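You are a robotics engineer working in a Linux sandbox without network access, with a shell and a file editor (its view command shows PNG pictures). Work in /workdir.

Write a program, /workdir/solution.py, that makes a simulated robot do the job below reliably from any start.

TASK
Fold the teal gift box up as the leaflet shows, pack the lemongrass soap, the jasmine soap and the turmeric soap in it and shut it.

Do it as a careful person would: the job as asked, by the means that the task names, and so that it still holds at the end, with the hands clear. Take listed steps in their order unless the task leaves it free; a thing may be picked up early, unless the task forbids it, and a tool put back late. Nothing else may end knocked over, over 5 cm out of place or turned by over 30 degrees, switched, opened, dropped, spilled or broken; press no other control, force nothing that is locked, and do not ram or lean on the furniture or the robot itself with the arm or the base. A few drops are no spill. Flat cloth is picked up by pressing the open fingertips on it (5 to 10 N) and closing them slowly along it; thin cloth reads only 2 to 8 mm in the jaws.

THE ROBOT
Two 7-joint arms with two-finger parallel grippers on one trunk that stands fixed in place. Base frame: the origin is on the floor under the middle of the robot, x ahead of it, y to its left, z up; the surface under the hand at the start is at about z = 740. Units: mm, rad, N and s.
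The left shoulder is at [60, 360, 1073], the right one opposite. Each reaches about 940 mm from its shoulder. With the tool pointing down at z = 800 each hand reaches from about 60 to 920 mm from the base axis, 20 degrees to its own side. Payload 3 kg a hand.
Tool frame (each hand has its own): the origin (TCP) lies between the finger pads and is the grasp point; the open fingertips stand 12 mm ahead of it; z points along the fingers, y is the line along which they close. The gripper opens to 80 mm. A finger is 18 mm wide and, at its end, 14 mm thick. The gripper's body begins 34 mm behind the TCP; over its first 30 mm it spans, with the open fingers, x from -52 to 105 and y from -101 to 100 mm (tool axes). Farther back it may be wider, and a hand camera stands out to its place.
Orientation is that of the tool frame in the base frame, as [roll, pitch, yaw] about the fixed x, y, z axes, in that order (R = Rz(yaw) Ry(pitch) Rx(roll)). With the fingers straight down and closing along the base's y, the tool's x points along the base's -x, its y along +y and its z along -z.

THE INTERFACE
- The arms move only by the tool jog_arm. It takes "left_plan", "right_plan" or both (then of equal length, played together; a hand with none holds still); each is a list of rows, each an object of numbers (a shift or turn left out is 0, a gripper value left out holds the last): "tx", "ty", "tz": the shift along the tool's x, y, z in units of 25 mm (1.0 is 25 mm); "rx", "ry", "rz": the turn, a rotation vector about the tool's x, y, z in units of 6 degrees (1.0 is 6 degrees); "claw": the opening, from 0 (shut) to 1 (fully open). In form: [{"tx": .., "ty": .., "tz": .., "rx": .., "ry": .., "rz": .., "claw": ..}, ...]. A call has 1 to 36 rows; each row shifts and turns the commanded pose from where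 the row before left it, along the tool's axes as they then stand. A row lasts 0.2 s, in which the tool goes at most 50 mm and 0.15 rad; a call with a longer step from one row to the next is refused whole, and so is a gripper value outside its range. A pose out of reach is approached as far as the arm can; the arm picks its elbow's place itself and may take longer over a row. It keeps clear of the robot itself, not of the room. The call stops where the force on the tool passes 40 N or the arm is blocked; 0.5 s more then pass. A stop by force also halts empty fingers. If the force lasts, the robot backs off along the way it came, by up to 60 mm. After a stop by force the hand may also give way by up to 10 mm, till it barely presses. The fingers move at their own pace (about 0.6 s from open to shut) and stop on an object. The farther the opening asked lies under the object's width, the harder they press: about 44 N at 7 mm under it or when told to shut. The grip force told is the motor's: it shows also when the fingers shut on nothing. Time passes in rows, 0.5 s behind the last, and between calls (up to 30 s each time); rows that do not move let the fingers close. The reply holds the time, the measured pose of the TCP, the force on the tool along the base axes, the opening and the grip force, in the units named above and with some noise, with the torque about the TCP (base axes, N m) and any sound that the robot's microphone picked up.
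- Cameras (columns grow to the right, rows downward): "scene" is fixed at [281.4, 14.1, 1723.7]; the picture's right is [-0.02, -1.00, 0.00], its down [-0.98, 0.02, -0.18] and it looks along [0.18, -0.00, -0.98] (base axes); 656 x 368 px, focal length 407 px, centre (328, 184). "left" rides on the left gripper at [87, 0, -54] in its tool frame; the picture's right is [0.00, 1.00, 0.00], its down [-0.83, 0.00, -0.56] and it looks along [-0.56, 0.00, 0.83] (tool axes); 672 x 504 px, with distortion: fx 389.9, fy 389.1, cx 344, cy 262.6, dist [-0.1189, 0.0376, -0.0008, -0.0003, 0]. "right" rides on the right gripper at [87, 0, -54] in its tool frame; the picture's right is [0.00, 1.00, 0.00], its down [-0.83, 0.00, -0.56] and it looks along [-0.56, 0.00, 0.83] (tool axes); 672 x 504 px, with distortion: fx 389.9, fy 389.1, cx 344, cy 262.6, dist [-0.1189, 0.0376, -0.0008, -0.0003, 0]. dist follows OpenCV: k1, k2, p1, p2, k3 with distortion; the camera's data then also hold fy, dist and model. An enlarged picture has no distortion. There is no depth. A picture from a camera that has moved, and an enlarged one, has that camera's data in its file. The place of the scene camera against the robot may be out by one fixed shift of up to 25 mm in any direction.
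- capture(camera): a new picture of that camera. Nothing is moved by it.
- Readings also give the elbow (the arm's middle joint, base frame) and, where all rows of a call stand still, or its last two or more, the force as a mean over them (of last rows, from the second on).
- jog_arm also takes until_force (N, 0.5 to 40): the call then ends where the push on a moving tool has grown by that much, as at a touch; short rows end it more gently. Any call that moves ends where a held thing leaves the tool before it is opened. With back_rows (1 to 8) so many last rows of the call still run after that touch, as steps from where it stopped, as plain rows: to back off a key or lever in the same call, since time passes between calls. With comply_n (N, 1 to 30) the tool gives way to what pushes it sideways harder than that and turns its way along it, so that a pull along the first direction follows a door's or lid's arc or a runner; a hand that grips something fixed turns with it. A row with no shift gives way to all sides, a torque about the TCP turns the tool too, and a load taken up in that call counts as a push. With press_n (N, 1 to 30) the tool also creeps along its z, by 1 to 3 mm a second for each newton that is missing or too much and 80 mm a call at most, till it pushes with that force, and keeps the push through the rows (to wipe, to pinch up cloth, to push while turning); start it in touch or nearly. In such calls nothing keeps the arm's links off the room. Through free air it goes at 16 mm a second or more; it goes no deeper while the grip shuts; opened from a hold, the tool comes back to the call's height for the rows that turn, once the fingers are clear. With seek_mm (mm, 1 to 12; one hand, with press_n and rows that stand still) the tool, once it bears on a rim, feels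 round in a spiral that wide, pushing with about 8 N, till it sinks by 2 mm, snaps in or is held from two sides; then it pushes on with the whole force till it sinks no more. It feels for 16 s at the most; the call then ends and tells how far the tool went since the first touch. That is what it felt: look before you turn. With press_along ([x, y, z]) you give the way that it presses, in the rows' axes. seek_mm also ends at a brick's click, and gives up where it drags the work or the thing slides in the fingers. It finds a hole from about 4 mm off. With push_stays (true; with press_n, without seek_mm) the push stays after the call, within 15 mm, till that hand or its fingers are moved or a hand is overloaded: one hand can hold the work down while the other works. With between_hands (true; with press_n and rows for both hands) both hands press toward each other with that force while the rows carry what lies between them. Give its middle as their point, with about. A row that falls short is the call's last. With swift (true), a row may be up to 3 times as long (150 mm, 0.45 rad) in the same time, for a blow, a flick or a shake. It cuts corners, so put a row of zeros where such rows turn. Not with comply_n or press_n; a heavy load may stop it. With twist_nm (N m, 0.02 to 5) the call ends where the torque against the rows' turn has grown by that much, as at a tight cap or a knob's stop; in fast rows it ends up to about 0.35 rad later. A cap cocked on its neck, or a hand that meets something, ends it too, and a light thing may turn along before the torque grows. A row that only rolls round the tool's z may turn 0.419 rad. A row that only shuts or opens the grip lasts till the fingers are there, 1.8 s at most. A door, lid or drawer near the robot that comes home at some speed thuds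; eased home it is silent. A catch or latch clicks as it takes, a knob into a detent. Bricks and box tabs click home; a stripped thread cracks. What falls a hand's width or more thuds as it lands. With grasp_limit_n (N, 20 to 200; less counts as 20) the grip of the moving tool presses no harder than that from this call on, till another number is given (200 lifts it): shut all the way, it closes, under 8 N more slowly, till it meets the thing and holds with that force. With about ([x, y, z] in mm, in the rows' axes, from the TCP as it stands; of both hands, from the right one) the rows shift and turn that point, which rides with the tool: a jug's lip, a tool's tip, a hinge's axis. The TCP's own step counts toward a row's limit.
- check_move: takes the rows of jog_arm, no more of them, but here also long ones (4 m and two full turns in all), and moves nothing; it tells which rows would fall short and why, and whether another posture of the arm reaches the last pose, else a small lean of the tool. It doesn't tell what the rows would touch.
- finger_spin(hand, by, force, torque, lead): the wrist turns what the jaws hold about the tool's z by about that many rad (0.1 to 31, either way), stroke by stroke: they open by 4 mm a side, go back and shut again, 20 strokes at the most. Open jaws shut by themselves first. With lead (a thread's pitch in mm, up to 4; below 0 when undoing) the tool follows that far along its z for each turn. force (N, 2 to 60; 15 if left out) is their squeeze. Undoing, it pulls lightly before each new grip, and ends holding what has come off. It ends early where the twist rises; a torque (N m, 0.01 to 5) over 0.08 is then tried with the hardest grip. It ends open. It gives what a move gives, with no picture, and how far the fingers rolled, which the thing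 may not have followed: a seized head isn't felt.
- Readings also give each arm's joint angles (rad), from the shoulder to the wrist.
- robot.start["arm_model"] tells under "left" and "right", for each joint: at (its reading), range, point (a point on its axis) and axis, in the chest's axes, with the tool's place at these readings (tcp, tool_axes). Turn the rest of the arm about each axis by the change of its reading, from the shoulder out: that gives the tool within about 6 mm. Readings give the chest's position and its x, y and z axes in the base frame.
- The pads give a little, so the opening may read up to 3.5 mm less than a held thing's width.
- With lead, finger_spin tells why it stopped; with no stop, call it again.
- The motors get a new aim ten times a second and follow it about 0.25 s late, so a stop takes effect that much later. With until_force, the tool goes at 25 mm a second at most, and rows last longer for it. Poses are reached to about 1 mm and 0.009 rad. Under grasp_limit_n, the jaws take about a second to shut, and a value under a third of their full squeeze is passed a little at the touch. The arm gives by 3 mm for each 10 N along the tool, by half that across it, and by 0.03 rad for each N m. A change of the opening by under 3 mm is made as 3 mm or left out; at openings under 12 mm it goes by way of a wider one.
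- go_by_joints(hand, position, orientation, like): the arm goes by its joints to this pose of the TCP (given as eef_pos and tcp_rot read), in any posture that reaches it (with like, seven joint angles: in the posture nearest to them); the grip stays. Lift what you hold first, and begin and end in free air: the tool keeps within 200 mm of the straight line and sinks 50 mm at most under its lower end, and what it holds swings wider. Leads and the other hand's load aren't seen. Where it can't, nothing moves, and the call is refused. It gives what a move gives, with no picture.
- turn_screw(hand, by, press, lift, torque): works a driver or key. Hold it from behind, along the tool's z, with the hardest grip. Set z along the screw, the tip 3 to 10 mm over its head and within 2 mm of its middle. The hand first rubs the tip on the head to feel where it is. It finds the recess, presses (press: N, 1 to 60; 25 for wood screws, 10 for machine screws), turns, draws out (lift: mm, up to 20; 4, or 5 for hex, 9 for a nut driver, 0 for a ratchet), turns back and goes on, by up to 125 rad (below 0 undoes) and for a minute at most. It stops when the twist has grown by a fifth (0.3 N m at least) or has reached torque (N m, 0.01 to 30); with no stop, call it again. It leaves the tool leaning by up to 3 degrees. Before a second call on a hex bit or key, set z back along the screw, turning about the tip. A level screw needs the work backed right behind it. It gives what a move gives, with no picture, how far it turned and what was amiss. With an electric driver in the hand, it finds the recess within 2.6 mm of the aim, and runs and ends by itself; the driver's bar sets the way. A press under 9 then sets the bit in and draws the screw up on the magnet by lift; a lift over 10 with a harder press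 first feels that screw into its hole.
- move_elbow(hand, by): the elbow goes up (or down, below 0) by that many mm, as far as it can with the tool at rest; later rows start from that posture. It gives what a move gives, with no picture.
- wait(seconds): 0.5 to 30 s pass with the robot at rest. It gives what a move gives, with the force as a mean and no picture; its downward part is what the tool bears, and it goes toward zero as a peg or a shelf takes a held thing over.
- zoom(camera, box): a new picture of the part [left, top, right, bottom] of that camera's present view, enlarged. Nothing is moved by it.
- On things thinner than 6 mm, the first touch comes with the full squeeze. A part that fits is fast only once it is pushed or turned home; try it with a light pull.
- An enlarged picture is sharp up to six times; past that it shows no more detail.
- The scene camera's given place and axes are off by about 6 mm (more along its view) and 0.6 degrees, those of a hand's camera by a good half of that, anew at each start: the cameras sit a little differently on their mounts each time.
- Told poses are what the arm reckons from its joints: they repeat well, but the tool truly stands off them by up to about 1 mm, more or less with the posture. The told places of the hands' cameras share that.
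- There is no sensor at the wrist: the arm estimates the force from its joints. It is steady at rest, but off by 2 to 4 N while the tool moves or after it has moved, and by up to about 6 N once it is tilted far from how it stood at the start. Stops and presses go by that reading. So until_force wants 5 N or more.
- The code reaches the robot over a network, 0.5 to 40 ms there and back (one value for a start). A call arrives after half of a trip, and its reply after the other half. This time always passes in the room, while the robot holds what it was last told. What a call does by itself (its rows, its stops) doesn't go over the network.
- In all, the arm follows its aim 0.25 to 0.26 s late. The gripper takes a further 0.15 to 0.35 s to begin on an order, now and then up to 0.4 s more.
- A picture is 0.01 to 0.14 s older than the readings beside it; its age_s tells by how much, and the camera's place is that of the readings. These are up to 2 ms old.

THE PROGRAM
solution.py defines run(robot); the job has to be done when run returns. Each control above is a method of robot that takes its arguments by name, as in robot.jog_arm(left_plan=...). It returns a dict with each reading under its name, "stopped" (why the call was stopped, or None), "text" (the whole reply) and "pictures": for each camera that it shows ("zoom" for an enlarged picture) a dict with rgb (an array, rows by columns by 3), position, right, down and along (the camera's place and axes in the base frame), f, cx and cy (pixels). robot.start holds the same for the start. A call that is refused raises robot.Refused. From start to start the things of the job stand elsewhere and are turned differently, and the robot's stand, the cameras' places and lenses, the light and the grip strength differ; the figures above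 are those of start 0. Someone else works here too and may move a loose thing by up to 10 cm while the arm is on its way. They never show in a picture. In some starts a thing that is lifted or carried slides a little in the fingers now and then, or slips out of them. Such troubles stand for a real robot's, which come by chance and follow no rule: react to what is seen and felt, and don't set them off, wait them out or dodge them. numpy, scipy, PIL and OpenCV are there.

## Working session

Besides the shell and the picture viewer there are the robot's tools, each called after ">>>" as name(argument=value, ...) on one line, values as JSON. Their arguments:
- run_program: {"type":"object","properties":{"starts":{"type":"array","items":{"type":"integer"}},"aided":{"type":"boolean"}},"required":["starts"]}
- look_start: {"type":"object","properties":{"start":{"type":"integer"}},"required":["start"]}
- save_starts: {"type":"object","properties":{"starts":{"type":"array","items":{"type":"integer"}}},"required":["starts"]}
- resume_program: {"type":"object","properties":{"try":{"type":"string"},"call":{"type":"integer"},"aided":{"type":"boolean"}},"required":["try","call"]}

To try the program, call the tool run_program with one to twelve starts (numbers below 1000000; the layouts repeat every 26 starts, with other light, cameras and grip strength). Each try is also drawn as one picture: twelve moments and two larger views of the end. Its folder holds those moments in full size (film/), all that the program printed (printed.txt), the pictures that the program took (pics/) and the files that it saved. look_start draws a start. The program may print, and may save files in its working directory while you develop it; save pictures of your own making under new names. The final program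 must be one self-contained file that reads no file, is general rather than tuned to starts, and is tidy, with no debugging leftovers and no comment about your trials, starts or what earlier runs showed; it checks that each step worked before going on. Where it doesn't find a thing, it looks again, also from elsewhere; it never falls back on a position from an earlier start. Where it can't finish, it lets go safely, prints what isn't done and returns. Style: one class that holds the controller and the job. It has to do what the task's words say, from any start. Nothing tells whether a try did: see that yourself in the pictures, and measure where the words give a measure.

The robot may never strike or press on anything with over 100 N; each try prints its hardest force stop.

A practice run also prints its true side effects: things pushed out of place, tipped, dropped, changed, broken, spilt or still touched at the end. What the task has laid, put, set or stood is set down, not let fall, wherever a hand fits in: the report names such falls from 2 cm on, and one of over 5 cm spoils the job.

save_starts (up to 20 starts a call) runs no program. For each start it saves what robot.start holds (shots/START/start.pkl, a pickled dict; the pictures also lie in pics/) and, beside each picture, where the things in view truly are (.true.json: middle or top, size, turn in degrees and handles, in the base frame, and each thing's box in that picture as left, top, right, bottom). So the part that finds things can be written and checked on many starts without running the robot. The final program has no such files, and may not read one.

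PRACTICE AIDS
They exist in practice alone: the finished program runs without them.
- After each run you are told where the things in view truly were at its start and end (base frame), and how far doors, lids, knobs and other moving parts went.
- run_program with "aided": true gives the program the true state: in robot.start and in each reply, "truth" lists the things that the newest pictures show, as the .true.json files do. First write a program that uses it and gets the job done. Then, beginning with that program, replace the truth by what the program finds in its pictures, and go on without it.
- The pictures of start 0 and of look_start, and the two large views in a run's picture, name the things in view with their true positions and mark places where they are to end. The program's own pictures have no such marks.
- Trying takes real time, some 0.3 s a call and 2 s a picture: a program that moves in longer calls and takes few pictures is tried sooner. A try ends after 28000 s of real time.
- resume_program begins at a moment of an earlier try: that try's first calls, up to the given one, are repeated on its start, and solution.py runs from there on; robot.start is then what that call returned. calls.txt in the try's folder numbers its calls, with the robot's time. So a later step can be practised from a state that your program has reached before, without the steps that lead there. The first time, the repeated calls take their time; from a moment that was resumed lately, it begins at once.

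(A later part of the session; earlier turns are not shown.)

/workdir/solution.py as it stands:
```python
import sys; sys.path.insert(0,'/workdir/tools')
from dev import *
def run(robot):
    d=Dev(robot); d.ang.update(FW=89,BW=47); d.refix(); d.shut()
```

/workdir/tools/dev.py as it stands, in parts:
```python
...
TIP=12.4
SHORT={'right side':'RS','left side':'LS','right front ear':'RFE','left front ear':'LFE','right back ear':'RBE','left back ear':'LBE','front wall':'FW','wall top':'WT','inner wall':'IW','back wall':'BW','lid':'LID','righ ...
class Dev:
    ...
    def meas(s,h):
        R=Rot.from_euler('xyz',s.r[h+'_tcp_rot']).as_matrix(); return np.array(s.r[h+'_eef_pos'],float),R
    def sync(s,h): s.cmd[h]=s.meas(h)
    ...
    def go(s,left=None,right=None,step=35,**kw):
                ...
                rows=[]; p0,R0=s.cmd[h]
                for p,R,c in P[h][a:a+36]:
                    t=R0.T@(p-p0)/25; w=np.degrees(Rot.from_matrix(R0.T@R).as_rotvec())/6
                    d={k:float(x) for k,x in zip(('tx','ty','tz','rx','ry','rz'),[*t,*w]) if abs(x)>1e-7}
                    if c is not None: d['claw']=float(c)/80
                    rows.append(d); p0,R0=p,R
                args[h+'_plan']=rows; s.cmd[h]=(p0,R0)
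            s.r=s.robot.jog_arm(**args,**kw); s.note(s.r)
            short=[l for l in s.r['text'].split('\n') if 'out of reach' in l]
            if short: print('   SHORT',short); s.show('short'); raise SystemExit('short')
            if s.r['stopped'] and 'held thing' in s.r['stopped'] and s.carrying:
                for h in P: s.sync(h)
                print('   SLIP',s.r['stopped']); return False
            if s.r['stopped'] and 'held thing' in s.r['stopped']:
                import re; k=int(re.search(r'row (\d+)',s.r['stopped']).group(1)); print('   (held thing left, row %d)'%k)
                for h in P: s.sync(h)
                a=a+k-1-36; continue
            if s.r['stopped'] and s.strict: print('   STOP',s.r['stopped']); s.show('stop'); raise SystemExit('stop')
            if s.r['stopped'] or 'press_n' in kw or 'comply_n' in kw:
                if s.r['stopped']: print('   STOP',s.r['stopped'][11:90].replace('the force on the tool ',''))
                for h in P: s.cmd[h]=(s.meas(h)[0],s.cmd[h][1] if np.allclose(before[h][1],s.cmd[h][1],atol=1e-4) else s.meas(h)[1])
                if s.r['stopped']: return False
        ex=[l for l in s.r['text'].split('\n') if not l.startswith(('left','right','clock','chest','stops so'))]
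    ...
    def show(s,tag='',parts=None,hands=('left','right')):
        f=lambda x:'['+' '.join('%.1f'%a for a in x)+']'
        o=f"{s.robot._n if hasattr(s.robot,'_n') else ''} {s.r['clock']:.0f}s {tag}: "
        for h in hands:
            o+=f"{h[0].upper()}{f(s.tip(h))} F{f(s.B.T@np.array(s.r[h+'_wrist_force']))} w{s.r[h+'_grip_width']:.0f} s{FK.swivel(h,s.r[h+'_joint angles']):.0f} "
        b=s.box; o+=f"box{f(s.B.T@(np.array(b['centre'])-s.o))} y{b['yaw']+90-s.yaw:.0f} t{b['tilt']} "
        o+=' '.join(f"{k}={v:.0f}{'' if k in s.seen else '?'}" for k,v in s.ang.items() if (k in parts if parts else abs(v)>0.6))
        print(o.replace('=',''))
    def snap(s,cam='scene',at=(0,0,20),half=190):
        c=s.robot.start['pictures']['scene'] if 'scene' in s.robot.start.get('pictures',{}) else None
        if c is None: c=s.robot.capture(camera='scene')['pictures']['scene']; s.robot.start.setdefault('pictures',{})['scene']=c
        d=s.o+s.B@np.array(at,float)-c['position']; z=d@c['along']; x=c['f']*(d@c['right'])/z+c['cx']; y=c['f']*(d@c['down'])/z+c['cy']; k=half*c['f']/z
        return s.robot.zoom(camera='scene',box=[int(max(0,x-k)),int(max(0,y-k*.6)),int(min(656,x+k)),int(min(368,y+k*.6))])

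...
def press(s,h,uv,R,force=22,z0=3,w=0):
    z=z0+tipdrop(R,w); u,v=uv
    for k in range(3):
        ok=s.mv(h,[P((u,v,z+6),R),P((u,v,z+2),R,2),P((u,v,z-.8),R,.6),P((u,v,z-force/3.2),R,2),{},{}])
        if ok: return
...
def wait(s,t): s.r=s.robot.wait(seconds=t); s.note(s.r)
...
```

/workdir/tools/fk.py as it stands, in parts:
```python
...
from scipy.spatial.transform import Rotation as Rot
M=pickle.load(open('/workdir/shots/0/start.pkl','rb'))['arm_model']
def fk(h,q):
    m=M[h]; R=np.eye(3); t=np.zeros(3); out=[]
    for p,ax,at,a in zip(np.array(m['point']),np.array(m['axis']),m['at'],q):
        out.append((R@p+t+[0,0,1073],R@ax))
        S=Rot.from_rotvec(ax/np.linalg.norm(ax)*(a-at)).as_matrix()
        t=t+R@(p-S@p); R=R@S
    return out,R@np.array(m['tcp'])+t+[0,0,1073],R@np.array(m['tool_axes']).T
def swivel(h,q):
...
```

```bash
mkdir -p /workdir/src; cd /workdir; cat > src/job.py <<'EOF'
"""Fold the teal gift box, pack the three soaps into it and shut it.

Lengths are in mm and angles in degrees.  The box's frame has its origin under the middle
of the box's floor, u towards the lid, v to the left and z up from the table.  A hand's pose
is (x, y, z, azimuth, lean x, lean y): the middle of its fingertips, the direction in which
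its camera stands out, and how far its wrist leans from the vertical.
"""
import re

import cv2
import numpy as np
from scipy.optimize import least_squares, minimize
from scipy.spatial.transform import Rotation

TABLE = 740.0
BOARD = 3.0             # thickness of the card
TIP = 12.4              # from the TCP to the fingertips
FINGER = 13.5           # thickness of a fingertip
SPRING = 3.1            # N for each mm that the arm is told to sink into something firm
SIDE = {"left": 1, "right": -1}
OTHER = {"left": "right", "right": "left"}
BASE = (0.0, 0.0, 0.0)  # the base frame as a place (x, y, yaw)
STILL = {}

# The flat blank.  Each panel has a parent and a convex outline whose first edge is its crease.
PANELS = {
    "floor": (None, [(-61.5, -96.5), (61.5, -96.5), (61.5, 96.5), (-61.5, 96.5)]),
    "front wall": ("floor", [(-61.5, -98), (-61.5, 98), (-100.5, 98), (-100.5, -98)]),
    "wall top": ("front wall", [(-100.5, -93.5), (-100.5, 93.5), (-107.5, 93.5), (-107.5, -93.5)]),
    "inner wall": ("wall top", [(-107.5, -93.5), (-107.5, 93.5), (-144, 90.5), (-144, -90.5)]),
    "back wall": ("floor", [(61.5, -96.5), (61.5, 96.5), (100.5, 96.5), (100.5, -96.5)]),
    "lid": ("back wall", [(100.5, -92), (100.5, 92), (213.5, 92), (213.5, -92)]),
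    "flap": ("lid", [(213.5, -86), (213.5, 86), (243, 75.5), (243, -75.5)]),
}
PAIRED_PANELS = {
    "{} side": ("floor", [(-58.5, 96.5), (58.5, 96.5), (58.5, 135.5), (-58.5, 135.5)]),
    "{} front ear": ("{} side", [(-58.2, 100), (-58.2, 133.5), (-87.7, 133.5), (-107.7, 124), (-107.7, 100)]),
    "{} back ear": ("{} side", [(58.2, 100), (58.2, 133.5), (85.2, 133.5), (105.2, 124), (105.2, 100)]),
    "{} wing": ("lid", [(108, 92), (208, 92), (195, 122.5), (142, 122.5), (130, 116.5), (120.5, 110),
                        (113, 103), (109, 97)]),
    "{} tab": ("inner wall", [(-144, 36), (-144, 69), (-147, 67.5), (-147, 37.5)]),
}
PANELS.update({name.format(hand): (parent.format(hand), [(u, sign * v) for u, v in outline])
               for hand, sign in SIDE.items() for name, (parent, outline) in PAIRED_PANELS.items()})
MIDDLE = 48.0           # u of the flat blank's middle

# Kinds of pixel and their colours as (ln red/green, ln blue/green).
WOOD, TEAL, WHITE, GREEN, ORANGE, DARK, HIDDEN = range(7)
COLOURS = np.array([(0.36, -0.54), (-0.95, 0.0), (0.03, -0.07), (-0.8, -0.95), (0.62, -1.15)], np.float32)

# Each soap's colour and the v of its place in the box, in the order of packing.
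SOAPS = {"lemongrass": (GREEN, 54.0), "jasmine": (WHITE, 0.0), "turmeric": (ORANGE, -54.0)}
SOAP_U = 3.0
FLAT, ON_EDGE = (68.0, 44.0, 24.0), (68.0, 24.0, 44.0)


def ray(angle):
    """The unit vector in a plane at this angle."""
    return np.array([np.cos(np.radians(angle)), np.sin(np.radians(angle))])


def wrap(angle, period=360):
    return (angle + period / 2) % period - period / 2


def turned(vector):
    """The rotation matrix of a rotation vector in degrees."""
    return Rotation.from_rotvec(np.radians(vector)).as_matrix()


def unit(vectors):
    return vectors / np.linalg.norm(vectors, axis=-1, keepdims=True)


def placed(place, points):
    """Points (u, v) of the frame at place (x, y, yaw), in the base frame."""
    return np.asarray(points, float) @ turned((0, 0, place[2]))[:2, :2].T + place[:2]


def within(place, points):
    """Points (x, y) of the base frame, in the frame at place."""
    return (np.asarray(points, float) - place[:2]) @ turned((0, 0, place[2]))[:2, :2]


def attitude(pose):
    """The tool's axes at a pose."""
    return turned((-pose[5], pose[4], 0)) @ turned((0, 0, pose[3])) @ np.diag([1.0, -1.0, -1.0])


class GiftBoxJob:
    def __init__(self, robot):
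        self.robot = robot
        self.reading = robot.start
        self.arm_model = robot.start["arm_model"]
        self.aim = {hand: self.pose(hand) for hand in SIDE}
        self.mount = {hand: np.zeros(6) for hand in SIDE}     # each hand camera's shift and turn
        self.place = None                                     # the box's (x, y, yaw)
        self.station = None                                   # where the box is to be worked on
        self.angle = dict.fromkeys(PANELS, 0.0)
        self.creased = []
        self.soaps = {}
        self.packed = []
        self.front_edge = None                                # x of the table's near edge
        self.far_edge = None                                  # (y, x) along the far end of the free table
        self.build_model()

    # ------------------------------------------------------------------ moving

    def pose(self, hand):
        """The hand's measured pose."""
        axes = Rotation.from_euler("xyz", self.reading[hand + "_tcp_rot"]).as_matrix()
        tip = np.array(self.reading[hand + "_eef_pos"]) + TIP * axes[:, 2] - (0, 0, TABLE)
        tilt = np.degrees(np.arccos(np.clip(-axes[2, 2], -1, 1)))
        lean = -tilt * axes[:2, 2] / max(np.hypot(*axes[:2, 2]), 1e-9)
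        across = turned((lean[1], -lean[0], 0)) @ axes[:, 0]
        middle = 135 * SIDE[hand]
        return np.array([*tip, middle + wrap(np.degrees(np.arctan2(across[1], across[0])) - middle), *lean])

    def to(self, u, v, z, azimuth, lean=(0, 0), pace=35, claw=None, frame=None):
        """A step to a pose in the box's frame or in another, at so many mm a row."""
        frame = self.place if frame is None else frame
        pose = np.array([*placed(frame, (u, v)), z, azimuth + frame[2], *placed((0, 0, frame[2]), lean)])
        return {"pose": pose, "pace": pace, "claw": claw}

    @staticmethod
    def shifted(step, by, **changes):
        """The step, shifted along the base's axes."""
        return {**step, "pose": step["pose"] + np.r_[by, 0, 0, 0], **changes}

    def spread(self, hand, steps):
        """Steps as one pose and opening for each row."""
        rows, last = [], self.aim[hand]
        for step in steps:
            pose = step.get("pose", last)
            change = pose - last
            turn = abs(change[3]) + np.hypot(*change[4:])
            count = int(np.ceil(max(1, np.linalg.norm(change[:3]) / step.get("pace", 35), turn / 8) - 1e-6))
            rows += [{"pose": last + change * (i + 1) / count, "claw": step.get("claw")} for i in range(count)]
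            last = pose
        return rows

    def plan(self, hand, rows):
        """Rows of poses as jog_arm takes them; the hand's aim follows."""
        plan = []
        for row in rows:
            before, after = attitude(self.aim[hand]), attitude(row["pose"])
            shift = row["pose"][:3] - self.aim[hand][:3] - TIP * (after[:, 2] - before[:, 2])
            turn = np.degrees(Rotation.from_matrix(before.T @ after).as_rotvec())
            values = zip(("tx", "ty", "tz", "rx", "ry", "rz"), [*(before.T @ shift / 25), *(turn / 6)])
            plan.append({key: float(value) for key, value in values if abs(value) > 1e-7})
            if row["claw"] is not None:
                plan[-1]["claw"] = row["claw"] / 80
            self.aim[hand] = row["pose"]
        return plan

    def move(self, steps, may_stop=False, **options):
        """Play the steps of one hand or of both together.

        A stop is an error unless may_stop is set; then its reason is returned.
        """
        while any(steps.values()):
            rows = {hand: self.spread(hand, path) for hand, path in steps.items()}
            count = min(36, max(map(len, rows.values())))
            plans = {hand + "_plan": (self.plan(hand, path[:count]) + [{}] * count)[:count]
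                     for hand, path in rows.items()}
            self.reading = self.robot.jog_arm(**plans, **options)
            stop = self.reading["stopped"] or ("out of reach" in self.reading["text"] and "a pose is out of reach")
            if stop:
                self.aim.update({hand: self.pose(hand) for hand in rows})
                if may_stop:
                    return stop
                if "held thing" not in stop:
                    raise RuntimeError(stop)
                count = int(re.search(r"row (\d+)", stop).group(1)) - 1
            steps = {hand: path[count:] for hand, path in rows.items()}
        return None

    def go(self, hand, *steps, **options):
        return self.move({hand: steps}, **options)

    def pause(self, seconds):
        self.reading = self.robot.wait(seconds=seconds)

    def rise(self, hand, height, pace=20):
        """Take the hand straight up, gently at first."""
        here = {"pose": self.aim[hand]}
        climb = height - here["pose"][2]
        if climb > 0:
            self.go(hand, self.shifted(here, (0, 0, min(climb, 12)), pace=4), self.shifted(here, (0, 0, climb), pace=pace))

    def approach(self, hand, step, height=110, elbow=None):
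        """Bring the hand over a step's pose at a safe height, then down to it."""
        height = max(height, step["pose"][2])
        self.rise(hand, height)
        over = self.shifted(step, (0, 0, height - step["pose"][2]), pace=35)
        if elbow is None:
            self.go(hand, over, {**step, "pace": 25})
        else:
            self.go(hand, over)
            self.swing_elbow(hand, elbow)
            if height > step["pose"][2]:
                self.go(hand, {**step, "pace": 25})

    def land(self, hand, step, force):
        """Set the fingertips slowly on a surface, which they touch at the step's pose, and press."""
        for _ in range(3):
            path = [self.shifted(step, (0, 0, z), pace=pace)
                    for z, pace in ((7, 25), (3, 2), (-1.2, 0.6), (-max(force / SPRING, 1.2), 1.5))]
            if not self.go(hand, *path, STILL, STILL, may_stop=True):
                return self.pose(hand)[2]
        raise RuntimeError(f"the {hand} hand finds no footing")

    def arm_shape(self, hand, joints):
        """The TCP, the tool's axes and the elbow's outward swing at these joint angles."""
        model = self.arm_model[hand]
        axes, origin, points = np.eye(3), np.array(self.reading["chest position"], float), []
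        for point, axis, at, joint in zip(np.array(model["point"]), np.array(model["axis"]), model["at"], joints):
            points.append(axes @ point + origin)
            turn = turned(unit(axis) * np.degrees(joint - at))
            origin, axes = origin + axes @ (point - turn @ point), axes @ turn
        reach, elbow = unit(points[4] - points[0]), points[3] - points[0]
        up = unit((0, 0, 1) - reach * reach[2])
        swing = np.degrees(np.arctan2(SIDE[hand] * elbow @ np.cross(up, reach), elbow @ up))
        return axes @ model["tcp"] + origin, axes @ np.array(model["tool_axes"]).T, swing

    def swing_elbow(self, hand, swing):
        """Turn the elbow outwards, so that the two forearms keep clear of each other."""
        joints = self.reading[hand + "_joint angles"]
        if abs(self.arm_shape(hand, joints)[2] - swing) < 12:
            return
        axes = attitude(self.aim[hand])
        tcp = self.aim[hand][:3] + (0, 0, TABLE) - TIP * axes[:, 2]

        def miss(trial):
            position, tool, now = self.arm_shape(hand, trial)
            return np.r_[position - tcp, 200 * Rotation.from_matrix(tool @ axes.T).as_rotvec(), 0.3 * (now - swing)]

        low, high = np.array(self.arm_model[hand]["range"]).T + [[0.1], [-0.1]]
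        seed = np.clip([-0.4, 0.9, 1.0, 2.3, -1.3, 0.7, joints[6]], low + 0.01, high - 0.01)
        like = least_squares(miss, seed, bounds=(low, high)).x
        try:
            self.reading = self.robot.go_by_joints(hand=hand, position=tcp.tolist(), like=like.tolist(),
                                                   orientation=Rotation.from_matrix(axes).as_euler("xyz").tolist())
        except self.robot.Refused:
            return
        if self.reading["stopped"]:
            self.aim[hand] = self.pose(hand)
            raise RuntimeError(self.reading["stopped"])

    def stand_by(self, hand, u=30):
        """Take the hand to where it waits, high beside the box, with its camera on the box."""
        sign = SIDE[hand]
        self.approach(hand, self.to(u, sign * 130, 175, sign * 90, claw=80), elbow=50)

    def stand_back(self, hand):
        """Take the hand to where its camera overlooks its half of the table."""
        sign = SIDE[hand]
        step = self.to(550, sign * 380, 380, sign * 90, (0, -sign * 15), claw=80, frame=BASE)
        self.rise(hand, 300)
        self.approach(hand, step, height=0, elbow=35) if self.aim[hand][2] >= 380 else self.go(hand, step)

    # ------------------------------------------------------------------ pictures

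    def look(self, hand):
        """A picture from a hand's camera, with the kind of each pixel and its amount of teal."""
        view = dict(self.robot.capture(camera=hand)["pictures"][hand], hand=hand)
        self.sort_pixels(view, self.pose(hand), self.reading[hand + "_grip_width"])
        return view

    def sort_pixels(self, view, pose, opening):
        image = cv2.GaussianBlur(view["rgb"].astype(np.float32), (0, 0), 0.8)
        colour = np.log((image[..., ::2] + 3) / (image[..., 1:2] + 3))
        kind = ((colour[..., None, :] - COLOURS) ** 2).sum(-1).argmin(-1).astype(np.uint8)
        light = image.sum(-1)
        kind[(light < 45) | ((kind == WHITE) & (light < 0.75 * np.median(light)))] = DARK
        for sign in SIDE.values():
            corners = np.array([(x, sign * (opening / 2 + y), z) for x in (-13, 13)
                                for y, z in ((-3, 3), (17, 3), (-3, -20), (29, -30), (6, -48), (29, -48))])
            hull = cv2.convexHull(self.project(view, pose[:3] + corners @ attitude(pose).T).astype(np.int32))
            cv2.fillConvexPoly(kind, hull, HIDDEN)
        view.update(kind=kind, teal=image @ np.float32([-0.55, 0.5, 0.5]))

    def camera(self, view, mount=None):
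        """The camera's place over the table and its axes, corrected for how it sits on the hand."""
        mount = self.mount[view["hand"]] if mount is None else mount
        axes = np.column_stack([view["right"], view["down"], view["along"]])
        return view["position"] - np.array([0, 0, TABLE]) + axes @ mount[:3], axes @ turned(mount[3:])

    def project(self, view, points):
        """The pixels at which points (x, y, z over the table) appear."""
        eye, axes = self.camera(view)
        seen = (points - eye) @ axes
        x, y = np.clip(np.moveaxis(seen[..., :2] / np.maximum(seen[..., 2:], 1), -1, 0), -3, 3)
        k1, k2, p1, p2, k3 = view.get("dist", (0,) * 5)
        r2 = x * x + y * y
        bulge = 1 + r2 * (k1 + r2 * (k2 + r2 * k3))
        x, y = x * bulge + 2 * p1 * x * y + p2 * (r2 + 2 * x * x), y * bulge + 2 * p2 * x * y + p1 * (r2 + 2 * y * y)
        pixels = np.stack([view["f"] * x + view["cx"], view.get("fy", view["f"]) * y + view["cy"]], -1)
        return (pixels - 0.5).astype(np.float32)

    def kinds_at(self, view, points):
        return cv2.remap(view["kind"], self.project(view, points), None, cv2.INTER_NEAREST, borderValue=HIDDEN)

    def chart(self, views, height):
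        """The kinds of pixel on a level plane, each from the nearest view that shows it, and the plane's grid."""
        grid = np.stack(np.meshgrid(np.arange(120, 1040, 4.0), np.arange(-620, 621, 4.0), height, indexing="ij"), -1)[:, :, 0]
        kinds = np.array([self.kinds_at(view, grid) for view in views])
        away = np.array([np.linalg.norm(grid - self.camera(view)[0], axis=-1) for view in views])
        return np.take_along_axis(kinds, (away + 1e4 * (kinds == HIDDEN)).argmin(0)[None], 0)[0], grid

    def overlap(self, views, worths, shapes):
        """The worth of all pixels that some convex shapes cover, and their number."""
        total = area = 0.0
        for view, worth in zip(views, worths):
            canvas = np.zeros(worth.shape, np.uint8)
            for corners in shapes:
                hull = cv2.convexHull(np.round(16 * self.project(view, corners)).astype(np.int32))
                cv2.fillConvexPoly(canvas, hull, 1, shift=4)
            covered = cv2.countNonZero(canvas)
            total += cv2.mean(worth, canvas)[0] * covered
            area += covered
        return total, area

    def match(self, views, worth, shapes_at, seeds, stride):
        """The place near one of the seeds at which a shape's outline best covers its colours, and how well."""
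        worths = [cv2.GaussianBlur(np.float32(worth)[view["kind"]], (0, 0), 1.5) for view in views]

        def cost(place):
            return -self.overlap(views, worths, shapes_at(place))[0]

        fits = [minimize(cost, seed, method="Nelder-Mead", options={
            "initial_simplex": seed + np.vstack([np.zeros(3), stride * np.eye(3)]), "xatol": 0.3, "fatol": 20})
            for seed in sorted(np.array(seeds, float), key=cost)[:3]]
        best = min(fits, key=lambda fit: fit.fun).x
        total, area = self.overlap(views, worths, shapes_at(best))
        return np.array([*best[:2], wrap(best[2])]), total, total / max(area, 1)

    # ------------------------------------------------------------------ the box's model

    def build_model(self):
        """Each panel's crease, corners and faces, and points along all edges."""
        self.hinge, self.corners, self.faces = {}, {}, {}
        owners, points, tangents, inwards = [], [], [], []
        for index, (name, (_, outline)) in enumerate(PANELS.items()):
            flat = np.array([(u, v, 0.0) for u, v in outline])
            spans = np.roll(flat, -1, 0) - flat
            normals = unit(np.cross(spans, (0, 0, 1)))
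            normals *= np.sign(normals[0] @ (flat[0] - flat.mean(0)))
            creases = [np.array(other[:2]) for key, (parent, other) in PANELS.items() if name in (key, parent)]
            folded = [any(np.abs((ends - start[:2]) @ normal[:2]).max() < 0.6
                          and np.linalg.norm(ends[1] - ends[0]) > 0.6 * np.linalg.norm(span) for ends in creases)
                      for start, span, normal in zip(flat, spans, normals)]
            self.hinge[name] = flat[0] + (0, 0, BOARD / 2), np.cross((0, 0, 1), normals[0])
            self.corners[name] = np.vstack([flat, flat + (0, 0, BOARD)])
            self.faces[name] = (np.vstack([normals, (0, 0, -1), (0, 0, 1)]),
                                np.r_[(normals * flat).sum(1), 0, BOARD], np.r_[folded, True, True])
            for start, span, normal in zip(flat, spans, normals):
                count = max(1, int(np.linalg.norm(span) / 5))
                for share in (np.arange(count) + 0.5) / count:
                    for z in (0, BOARD):
                        owners.append(index)
                        points.append(start + share * span + (0, 0, z))
                        tangents.append(unit(span))
                        inwards.append(-normal)
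        self.edge_points = tuple(map(np.array, (owners, points, tangents, inwards)))

    def panel_poses(self, place, angle):
        """The axes and origin of each panel, as two arrays."""
        poses = {None: (turned((0, 0, place[2])), np.array([*place[:2], 0]))}
        for name, (parent, _) in PANELS.items():
            (axes, origin), (point, axis) = poses[parent], self.hinge[name]
            turn = turned(axis * angle[name])
            poses[name] = axes @ turn, origin + axes @ (point - turn @ point)
        return tuple(np.array([poses[name][part] for name in PANELS]) for part in (0, 1))

    def box_shapes(self, place):
        return [corners @ axes.T + origin
                for corners, axes, origin in zip(self.corners.values(), *self.panel_poses(place, self.angle))]

    def cast(self, poses, eye, targets):
        """For rays from the eye to targets: how much of the way they meet the box, and whether it is teal there."""
        nearest, teal = np.full(len(targets), np.inf), np.zeros(len(targets), bool)
        for (normals, levels, printed), axes, origin in zip(self.faces.values(), *poses):
            slope = (targets - eye) @ axes @ normals.T + 1e-9
            way = (levels - normals @ ((eye - origin) @ axes)) / slope
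            entries = np.where(slope < 0, way, 0)
            entry = entries.max(1)
            hit = entry < np.minimum(np.where(slope > 0, way, np.inf).min(1), nearest)
            nearest[hit], teal[hit] = entry[hit], printed[entries.argmax(1)[hit]]
        return nearest, teal

    def find_edges(self, view, place, angle, reach, only=None):
        """Where the picture shows the edges at which the model's teal ends.

        Gives the edge points that should be in view, how far off each was found (nan if not within reach),
        the plane through the camera in which it lies, and whether it runs along u.
        """
        poses = self.panel_poses(place, angle)
        owners, points, tangents, inwards = self.edge_points
        chosen = np.flatnonzero(owners == list(PANELS).index(only)) if only else np.arange(len(owners))
        points, tangents, inwards = (np.einsum("nij,nj->ni", poses[0][owners[chosen]], vectors[chosen])
                                     for vectors in (points, tangents, inwards))
        points += poses[1][owners[chosen]]
        eye, axes = self.camera(view)
        depth = np.linalg.norm(points - eye, axis=1)
        pixel = depth / view["f"]
        out = unit(np.cross(points - eye, tangents))
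        out *= np.where((out * inwards).sum(1) > 0, -1, 1)[:, None]
        keep = self.kinds_at(view, (points - 2.5 * pixel[:, None] * out)[None])[0] != HIDDEN
        for offset in (-1, 1, -2.5, 2.5):
            way, teal = self.cast(poses, eye, (points + offset * pixel[:, None] * out)[keep])
            keep[keep] = ~teal if offset > 0 else teal & (np.abs(way - 1) * depth[keep] < 8)
        if not keep.any():
            return chosen[keep], np.zeros(0), np.zeros((0, 3)), np.zeros(0, bool)
        chosen, points, tangents, out, pixel = (part[keep] for part in (chosen, points, tangents, out, pixel))

        offsets = np.maximum(reach, 3 * pixel)[:, None] * np.linspace(-1, 1, 61)

        def across(pixels):
            return points[:, None] + (offsets + pixels * pixel[:, None])[..., None] * out[:, None]

        inner, before, after, outer = (cv2.remap(view["teal"], self.project(view, across(pixels)), None, cv2.INTER_LINEAR)
                                       for pixels in (-2, -0.7, 0.7, 2))
        inside, outside = self.kinds_at(view, across(-2)), self.kinds_at(view, across(2))
        fall = before - after
        peak = (fall >= np.roll(fall, 1, 1)) & (fall > np.roll(fall, -1, 1))
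        peak &= (inside == TEAL) & (outside != HIDDEN) & (outer < 0.55 * inner) & (fall > 0.25 * (inner - outer))
        peak[:, [0, -1]] = False
        best = np.where(peak, np.abs(offsets), np.inf).argmin(1)
        miss = np.where(peak.any(1), offsets[np.arange(len(best)), best], np.nan)
        planes = unit(np.cross(points + np.nan_to_num(miss)[:, None] * out - eye, tangents)) @ axes
        telling = peak.any(1) | (np.isin(inside[:, 30], (TEAL, WOOD)) & np.isin(outside[:, 30], (TEAL, WOOD)))
        lengthwise = np.abs(tangents[:, :2] @ ray(place[2])) > 0.7
        return tuple(part[telling] for part in (chosen, miss, planes, lengthwise))

    def fit_box(self, views, reaches=(7, 4, 2.5), calibrate=False):
        """Fit the box's place and creases, or the cameras' mounts too, to pictures; tells whether they agree."""
        free = list(self.creased)
        start = np.r_[self.place, [self.angle[name] for name in free]]
        slack = np.r_[[30.0] * 3, [3.0] * len(free)]
        if calibrate:
            start = np.r_[start, self.mount["left"], self.mount["right"]]
            slack = np.r_[slack, ([3.5] * 3 + [0.35] * 3) * 2]

        def unpack(values):
            mounts = dict(zip(SIDE, values[-12:].reshape(2, 6))) if calibrate else self.mount
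            return values[:3], {**self.angle, **dict(zip(free, values[3:]))}, mounts

        def errors(values, found):
            place, angle, mounts = unpack(values)
            axes, origins = self.panel_poses(place, angle)
            parts = [(values - start) / slack]
            for view, (chosen, planes) in zip(views, found):
                owners = self.edge_points[0][chosen]
                points = np.einsum("nij,nj->ni", axes[owners], self.edge_points[1][chosen]) + origins[owners]
                eye, camera = self.camera(view, mounts[view["hand"]])
                parts.append((((points - eye) @ camera) * planes).sum(1))
            return np.concatenate(parts)

        values = start
        for reach in reaches:
            edges = [self.find_edges(view, *unpack(values)[:2], reach) for view in views]
            found = [(chosen[np.isfinite(miss)], planes[np.isfinite(miss)]) for chosen, miss, planes, _ in edges]
            values = least_squares(errors, values, args=(found,), loss="cauchy", f_scale=reach / 3, max_nfev=12).x
            self.mount = unpack(values)[2]
        place, angle, _ = unpack(values)
        edges = [self.find_edges(view, place, angle, 3) for view in views]
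        miss, lengthwise = (np.concatenate([edge[part] for edge in edges]) for part in (1, 3))
        close = np.abs(np.nan_to_num(miss, nan=9)) < 2
        self.agreement = [(close[group].sum(), group.sum()) for group in (lengthwise, ~lengthwise)]
        if any(close[group].sum() < max(10, 0.55 * group.sum()) for group in (lengthwise, ~lengthwise)):
            return False
        self.place, self.angle = place, angle
        return True

    def read_crease(self, views, name):
        """The angle at which a panel's edges best agree with the pictures."""
        def agreement(angle):
            misses = [self.find_edges(view, self.place, {**self.angle, name: angle}, 4, name)[1] for view in views]
            return (np.exp(-(np.nan_to_num(np.concatenate(misses), nan=9) / 2) ** 2) - 0.35).sum()

        self.angle[name] = float(max(np.arange(0, 126, 3), key=agreement))
        if name not in self.creased:
            self.creased.append(name)

    # ------------------------------------------------------------------ finding things

    def overview(self):
        for hand in SIDE:
            self.stand_back(hand)
        return [self.look(hand) for hand in SIDE]

    def find_table(self, views):
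        """The table's near edge, and how far it is free before the leaflet or the wall."""
        kinds, grid = self.chart(views, 0)
        xs, ys = grid[:, 0, 0], grid[0, :, 1]
        middle = kinds[:, np.abs(ys) < 400]
        rows = np.isin(middle, (WOOD, TEAL)).sum(1) > 0.6 * np.maximum((middle != HIDDEN).sum(1), 20)
        self.front_edge = xs[np.convolve(rows, np.ones(10), "valid").argmax()]
        wood = cv2.morphologyEx(np.uint8(kinds == WOOD), cv2.MORPH_OPEN, np.ones((2, 2)))
        wood_beyond = cv2.dilate(wood, np.ones((30, 1)), anchor=(0, 0))
        blocked = (kinds == WHITE) & (wood_beyond == 0) & (xs > self.front_edge + 300)[:, None]
        blocked[-1] = True
        self.far_edge = ys, cv2.medianBlur(np.float32(xs[blocked.argmax(0)])[None], 5)[0]

    def room(self, y, spread):
        """The x up to which the table is free between y - spread and y + spread."""
        ys, xs = self.far_edge
        return xs[np.abs(ys - np.clip(y, ys[0], ys[-1])) <= spread].min()

    def find_box(self, views):
        """Look for the box anywhere on the table."""
        kinds, grid = self.chart(views, BOARD)
        teal = cv2.morphologyEx(np.uint8(kinds == TEAL), cv2.MORPH_CLOSE, np.ones((3, 3)))
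        count, labels, stats, _ = cv2.connectedComponentsWithStats(teal)
        if count < 2:
            return False
        middle = grid[labels == 1 + stats[1:, cv2.CC_STAT_AREA].argmax()].mean(0)[:2]
        offset = np.vstack(self.box_shapes(BASE))[:, :2].mean(0)
        seeds = [(*(middle - placed((0, 0, yaw), offset)), yaw) for yaw in range(0, 360, 10)]
        worth = np.zeros(7)
        worth[[TEAL, WOOD]] = 1, -1
        self.place, _, share = self.match(views, worth, self.box_shapes, seeds, 12)
        return share > 0.4 and self.fit_box(views, reaches=(14, 8, 5))

    def search_box(self):
        """Find the box from high up, and from other places if it does not show."""
        views = self.overview()
        for x in (400, 650, None):
            if self.find_box(views):
                return
            if x is None:
                raise RuntimeError("the box is not to be found")
            self.move({hand: [self.to(x, sign * 240, 400, sign * 90, (0, -sign * 15), frame=BASE)]
                       for hand, sign in SIDE.items()})
            views = [self.look(hand) for hand in SIDE]

    def calibrate(self):
        """Learn how the cameras sit on the hands from several views of the flat blank."""
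        views = []
        for hand, sign in SIDE.items():
            self.stand_back(OTHER[hand])
            for azimuth, lean, distance in ((90, -20, 330), (10, -12, 280), (90, 5, 220), (170, 0, 280)):
                step = self.to(MIDDLE, 0, 0, sign * azimuth, lean * ray(sign * azimuth), claw=80)
                axes = attitude(step["pose"])
                eye = axes @ (87, 0, -54 - TIP)
                self.go(hand, self.shifted(step, -distance * axes @ (-0.56, 0, 0.83) - eye))
                views.append(self.look(hand))
        before = self.mount
        if not self.fit_box(views, reaches=(12, 8, 4, 2.5), calibrate=True):
            self.mount = before
            return False
        return True

    @staticmethod
    def soap_shape(place, size, floor=0.0):
        corners = np.array([(u, v) for u in (-0.5, 0.5) for v in (-0.5, 0.5)]) * (size[0] - 1, size[1] - 1)
        return [np.array([(*corner, z) for corner in placed(place, corners) for z in (floor, floor + size[2] - 0.5)])]

    def find_soap(self, views, name, near=None):
        """Look for a soap, anywhere or near a point; tells whether it was found."""
        colour = SOAPS[name][0]
        kinds, grid = self.chart(views, 18)
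        own = np.float32(kinds == colour)
        score = cv2.blur(own, (13, 13))
        if colour == WHITE:
            score -= cv2.blur(np.float32(np.isin(kinds, (GREEN, ORANGE))), (11, 11)) + 1.5 * cv2.blur(own, (37, 37))
        ys, xs = self.far_edge
        score[(grid[..., 0] < self.front_edge) | (grid[..., 0] > xs - 15)] = 0
        if near is not None:
            score[np.linalg.norm(grid[..., :2] - near, axis=-1) > 130] = 0
        if score.max() < 0.2:
            return False
        middle = grid.reshape(-1, 3)[score.argmax(), :2]
        worth = np.array([-1, -1, 0.6, -1, -1, -0.3, 0])
        worth[colour] = 1
        floor = BOARD if self.in_tray(middle) else 0
        seeds = [(*middle, yaw) for yaw in range(0, 180, 20)]
        fits = {size: self.match(views, worth, lambda place: self.soap_shape(place, size, floor), seeds, 6)
                for size in (FLAT, ON_EDGE)}
        size = ON_EDGE if fits[ON_EDGE][1] > 1.04 * fits[FLAT][1] else FLAT
        place, _, share = fits[size]
        if share < 0.5:
            return False
        self.soaps[name] = {"place": place, "size": size, "floor": floor, "share": share}
        return True

    def in_tray(self, point):
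        return bool(self.creased) and bool((np.abs(within(self.place, point)) < (58, 95)).all())
EOF
cat > tools/build.py <<'EOF'
import sys
s=open('/workdir/src/job.py').read()
for f in sys.argv[1:]: s+='\n\n'+open('/workdir/src/'+f).read()
open('/workdir/solution.py','w').write(s); compile(s,'solution.py','exec')
EOF
cat > src/t_survey.py <<'EOF'
import pickle
def run(robot):
    j=GiftBoxJob(robot)
    views=j.overview()
    pickle.dump([({k:v for k,v in w.items() if k not in('kind','teal')},j.pose(w['hand']),80) for w in views],open('survey.pkl','wb'))
    j.find_table(views); ok=j.find_box(views)
    print(j.front_edge,j.room(0,110),ok,j.place.round(1),j.agreement,[(j.find_soap(views,n) and j.soaps[n]['place'].round().tolist()) for n in SOAPS],[round(j.arm_shape(h,j.reading[h+'_joint angles'])[2]) for h in SIDE])
EOF
python3 tools/build.py t_survey.py
```

```text
(no output)
```

>>> run_program(starts=[0,10,22], aided=true)

```text
start 0: the program ran to its end; ended at 8 s after 5 calls; force stops 0; side effects: none; picture: runs/057_start0/film.png
truly, at the start (base frame, mm): teal gift box middle [400.0, 65.0, 741.0], turned -80.0 degrees; lemongrass soap middle [513.0, 276.0, 752.0], turned 161.0 degrees; teal gift box inside top [401.0, 66.0, 743.0], turned -80.0 degrees; jasmine soap middle [374.0, 290.0, 752.0], turned -78.0 degrees; turmeric soap middle [471.0, -196.0, 752.0], turned 174.0 degrees; teal gift box right side middle [419.0, -49.0, 741.0], turned to 0.0 degrees (shut 90.0, open 0.0); teal gift box right front ear middle [338.0, -63.0, 741.0], turned to 0.0 degrees (shut 90.0, open 0.0); teal gift box right back ear middle [498.0, -36.0, 741.0], turned to 0.0 degrees (shut 90.0, open 0.0); teal gift box front wall middle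 [319.0, 52.0, 741.0], turned to -0.0 degrees (shut 90.0, open 0.0); teal gift box back wall middle [480.0, 79.0, 741.0], turned to -0.0 degrees (shut 90.0, open 0.0); teal gift box wall top middle [297.0, 48.0, 741.0], turned to -0.0 degrees (shut 90.0, open 0.0); teal gift box left lid wing middle [540.0, 197.0, 741.0], turned to 0.0 degrees (shut 90.0, open 0.0); teal gift box inner wall middle [275.0, 44.0, 741.0], turned to 0.0 degrees (shut 90.0, open 0.0); teal gift box right lid wing middle [575.0, -13.0, 741.0], turned to 0.0 degrees (shut 90.0, open 0.0); teal gift box left back ear middle [460.0, 193.0, 741.0], turned to 0.0 degrees (shut 90.0, open 0.0); teal gift box lid middle [555.0, 91.0, 741.0], turned to -0.0 degrees (shut 90.0, open 0.0)
truly, at the end (base frame, mm): teal gift box middle [400.0, 65.0, 741.0], turned -80.0 degrees; lemongrass soap middle [513.0, 276.0, 752.0], turned 161.0 degrees; teal gift box inside top [401.0, 66.0, 743.0], turned -80.0 degrees; jasmine soap middle [374.0, 290.0, 752.0], turned -78.0 degrees; turmeric soap middle [471.0, -196.0, 752.0], turned 174.0 degrees; teal gift box left lid wing middle [540.0, 197.0, 741.0], turned to 0.0 degrees (shut 90.0, open 0.0); teal gift box left back ear middle [460.0, 193.0, 741.0], turned to 0.0 degrees (shut 90.0, open 0.0)
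truly, parts that move: teal gift box right side turns from 90 (shut) to 0 (open) degrees: 0 at the start, 0 to 0 on the way, 0 at the end; teal gift box right front ear turns from 90 (shut) to 0 (open) degrees: 0 at the start, 0 to 0 on the way, 0 at the end; teal gift box right back ear turns from 90 (shut) to 0 (open) degrees: 0 at the start, 0 to 0 on the way, 0 at the end; teal gift box front wall turns from 90 (shut) to 0 (open) degrees: -0 at the start, -0 to -0 on the way, -0 at the end; teal gift box back wall turns from 90 (shut) to 0 (open) degrees: -0 at the start, -0 to -0 on the way, -0 at the end; teal gift box wall top turns from 90 (shut) to 0 (open) degrees: -0 at the start, -0 to -0 on the way, -0 at the end; teal gift box left lid wing turns from 90 (shut) to 0 (open) degrees: 0 at the start, 0 to 0 on the way, 0 at the end; teal gift box inner wall turns from 90 (shut) to 0 (open) degrees: 0 at the start, 0 to 0 on the way, 0 at the end
292.0 708.0 False [ 492.5   86.9 -168.8] [(np.int64(48), np.int64(246)), (np.int64(93), np.int64(191))] [[515.0, 275.0, 70.0], [377.0, 289.0, -169.0], [370.0, -203.0, -167.0]] [0, 6]

start 10: the program ran to its end; ended at 10 s after 6 calls; force stops 0; side effects: none; picture: runs/057_start10/film.png
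truly, at the start (base frame, mm): teal gift box middle [419.0, -248.0, 741.0], turned 10.0 degrees; teal gift box inside top [419.0, -247.0, 743.0], turned 10.0 degrees; jasmine soap middle [622.0, 115.0, 752.0], turned 132.0 degrees; turmeric soap middle [404.0, -482.0, 752.0], turned 111.0 degrees; teal gift box front wall middle [434.0, -328.0, 741.0], turned to -0.0 degrees (shut 90.0, open 0.0); teal gift box wall top middle [438.0, -351.0, 741.0], turned to -0.0 degrees (shut 90.0, open 0.0); teal gift box inner wall middle [442.0, -373.0, 741.0], turned to 0.0 degrees (shut 90.0, open 0.0); teal gift box right front ear middle [548.0, -308.0, 741.0], turned to 0.0 degrees (shut 90.0, open 0.0); teal gift box left front ear middle [320.0, -350.0, 741.0], turned to 0.0 degrees (shut 90.0, open 0.0); teal gift box right side middle [533.0, -227.0, 741.0], turned to 0.0 degrees (shut 90.0, open 0.0); teal gift box left side middle [305.0, -269.0, 741.0], turned to 0.0 degrees (shut 90.0, open 0.0); teal gift box right lid wing middle [495.0, -72.0, 741.0], turned to 0.0 degrees (shut 90.0, open 0.0); teal gift box back wall middle [404.0, -168.0, 741.0], turned to -0.0 degrees (shut 90.0, open 0.0); teal gift box right back ear middle [519.0, -148.0, 741.0], turned to 0.0 degrees (shut 90.0, open 0.0); teal gift box left back ear middle [291.0, -190.0, 741.0], turned to 0.0 degrees (shut 90.0, open 0.0); teal gift box lid flap middle [378.0, -23.0, 741.0], turned to 0.0 degrees (shut 90.0, open 0.0)
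truly, at the end (base frame, mm): teal gift box middle [419.0, -248.0, 741.0], turned 10.0 degrees; lemongrass soap middle [326.0, 214.0, 752.0], turned -136.0 degrees; teal gift box inside top [419.0, -247.0, 743.0], turned 10.0 degrees; jasmine soap middle [622.0, 115.0, 752.0], turned 132.0 degrees; turmeric soap middle [404.0, -482.0, 752.0], turned 111.0 degrees; teal gift box right front ear middle [548.0, -308.0, 741.0], turned to 0.0 degrees (shut 90.0, open 0.0); teal gift box inner wall middle [442.0, -373.0, 741.0], turned to 0.0 degrees (shut 90.0, open 0.0); teal gift box wall top middle [438.0, -351.0, 741.0], turned to -0.0 degrees (shut 90.0, open 0.0); teal gift box front wall middle [434.0, -328.0, 741.0], turned to -0.0 degrees (shut 90.0, open 0.0); teal gift box right side middle [533.0, -227.0, 741.0], turned to 0.0 degrees (shut 90.0, open 0.0)
truly, parts that move: teal gift box front wall turns from 90 (shut) to 0 (open) degrees: -0 at the start, -0 to -0 on the way, -0 at the end; teal gift box wall top turns from 90 (shut) to 0 (open) degrees: -0 at the start, -0 to -0 on the way, -0 at the end; teal gift box inner wall turns from 90 (shut) to 0 (open) degrees: 0 at the start, 0 to 0 on the way, 0 at the end; teal gift box right front ear turns from 90 (shut) to 0 (open) degrees: 0 at the start, 0 to 0 on the way, 0 at the end; teal gift box left front ear turns from 90 (shut) to 0 (open) degrees: 0 at the start, 0 to 0 on the way, 0 at the end; teal gift box right side turns from 90 (shut) to 0 (open) degrees: 0 at the start, 0 to 0 on the way, 0 at the end; teal gift box left side turns from 90 (shut) to 0 (open) degrees: 0 at the start, 0 to 0 on the way, 0 at the end; teal gift box right lid wing turns from 90 (shut) to 0 (open) degrees: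 0 at the start, 0 to 0 on the way, 0 at the end
196.0 704.0 True [ 421.  -244.9  100.3] [(np.int64(270), np.int64(326)), (np.int64(151), np.int64(162))] [[323.0, 213.0, 134.0], [622.0, 116.0, 42.0], [408.0, -479.0, 19.0]] [3, 1]

start 22: the program ran to its end; ended at 11 s after 6 calls; force stops 0; side effects: none; picture: runs/057_start22/film.png
truly, at the start (base frame, mm): teal gift box middle [331.0, -62.0, 741.0], turned -89.0 degrees; lemongrass soap middle [368.0, 156.0, 752.0], turned 172.0 degrees; teal gift box inside top [333.0, -62.0, 743.0], turned -89.0 degrees; jasmine soap middle [498.0, 189.0, 752.0], turned -88.0 degrees; turmeric soap middle [258.0, -241.0, 752.0], turned 23.0 degrees; teal gift box right lid wing middle [493.0, -166.0, 741.0], turned to 0.0 degrees (shut 90.0, open 0.0); teal gift box right back ear middle [414.0, -177.0, 741.0], turned to 0.0 degrees (shut 90.0, open 0.0); teal gift box left lid wing middle [489.0, 47.0, 741.0], turned to 0.0 degrees (shut 90.0, open 0.0); teal gift box left back ear middle [410.0, 55.0, 741.0], turned to 0.0 degrees (shut 90.0, open 0.0); teal gift box lid middle [488.0, -60.0, 741.0], turned to -0.0 degrees (shut 90.0, open 0.0); teal gift box right side middle [333.0, -178.0, 741.0], turned to 0.0 degrees (shut 90.0, open 0.0); teal gift box back wall middle [412.0, -61.0, 741.0], turned to -0.0 degrees (shut 90.0, open 0.0); teal gift box lid flap middle [560.0, -58.0, 741.0], turned to 0.0 degrees (shut 90.0, open 0.0); teal gift box left side middle [329.0, 54.0, 741.0], turned to 0.0 degrees (shut 90.0, open 0.0); teal gift box right front ear middle [251.0, -179.0, 741.0], turned to 0.0 degrees (shut 90.0, open 0.0); leaflet middle [786.0, 66.0, 873.0], turned -90.0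 degrees
truly, at the end (base frame, mm): teal gift box middle [331.0, -62.0, 741.0], turned -89.0 degrees; lemongrass soap middle [368.0, 156.0, 752.0], turned 172.0 degrees; teal gift box inside top [333.0, -62.0, 743.0], turned -89.0 degrees; jasmine soap middle [498.0, 189.0, 752.0], turned -88.0 degrees; turmeric soap middle [258.0, -241.0, 752.0], turned 23.0 degrees; teal gift box right lid wing middle [493.0, -166.0, 741.0], turned to 0.0 degrees (shut 90.0, open 0.0)
truly, parts that move: teal gift box right lid wing turns from 90 (shut) to 0 (open) degrees: 0 at the start, 0 to 0 on the way, 0 at the end; teal gift box right back ear turns from 90 (shut) to 0 (open) degrees: 0 at the start, 0 to 0 on the way, 0 at the end; teal gift box left lid wing turns from 90 (shut) to 0 (open) degrees: 0 at the start, 0 to 0 on the way, 0 at the end; teal gift box left back ear turns from 90 (shut) to 0 (open) degrees: 0 at the start, 0 to 0 on the way, 0 at the end; teal gift box lid turns from 90 (shut) to 0 (open) degrees: -0 at the start, -0 to -0 on the way, -0 at the end; teal gift box right side turns from 90 (shut) to 0 (open) degrees: 0 at the start, 0 to 0 on the way, 0 at the end; teal gift box back wall turns from 90 (shut) to 0 (open) degrees: -0 at the start, -0 to -0 on the way, -0 at the end; teal gift box lid flap turns from 90 (shut) to 0 (open) degrees: 0 at the start, 0 to 0 on the way, 0 at the end
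196.0 692.0 False [ 426.1  -68.6 -178.5] [(np.int64(43), np.int64(180)), (np.int64(47), np.int64(192))] [False, [500.0, 185.0, 4.0], False] [2, 2]
```

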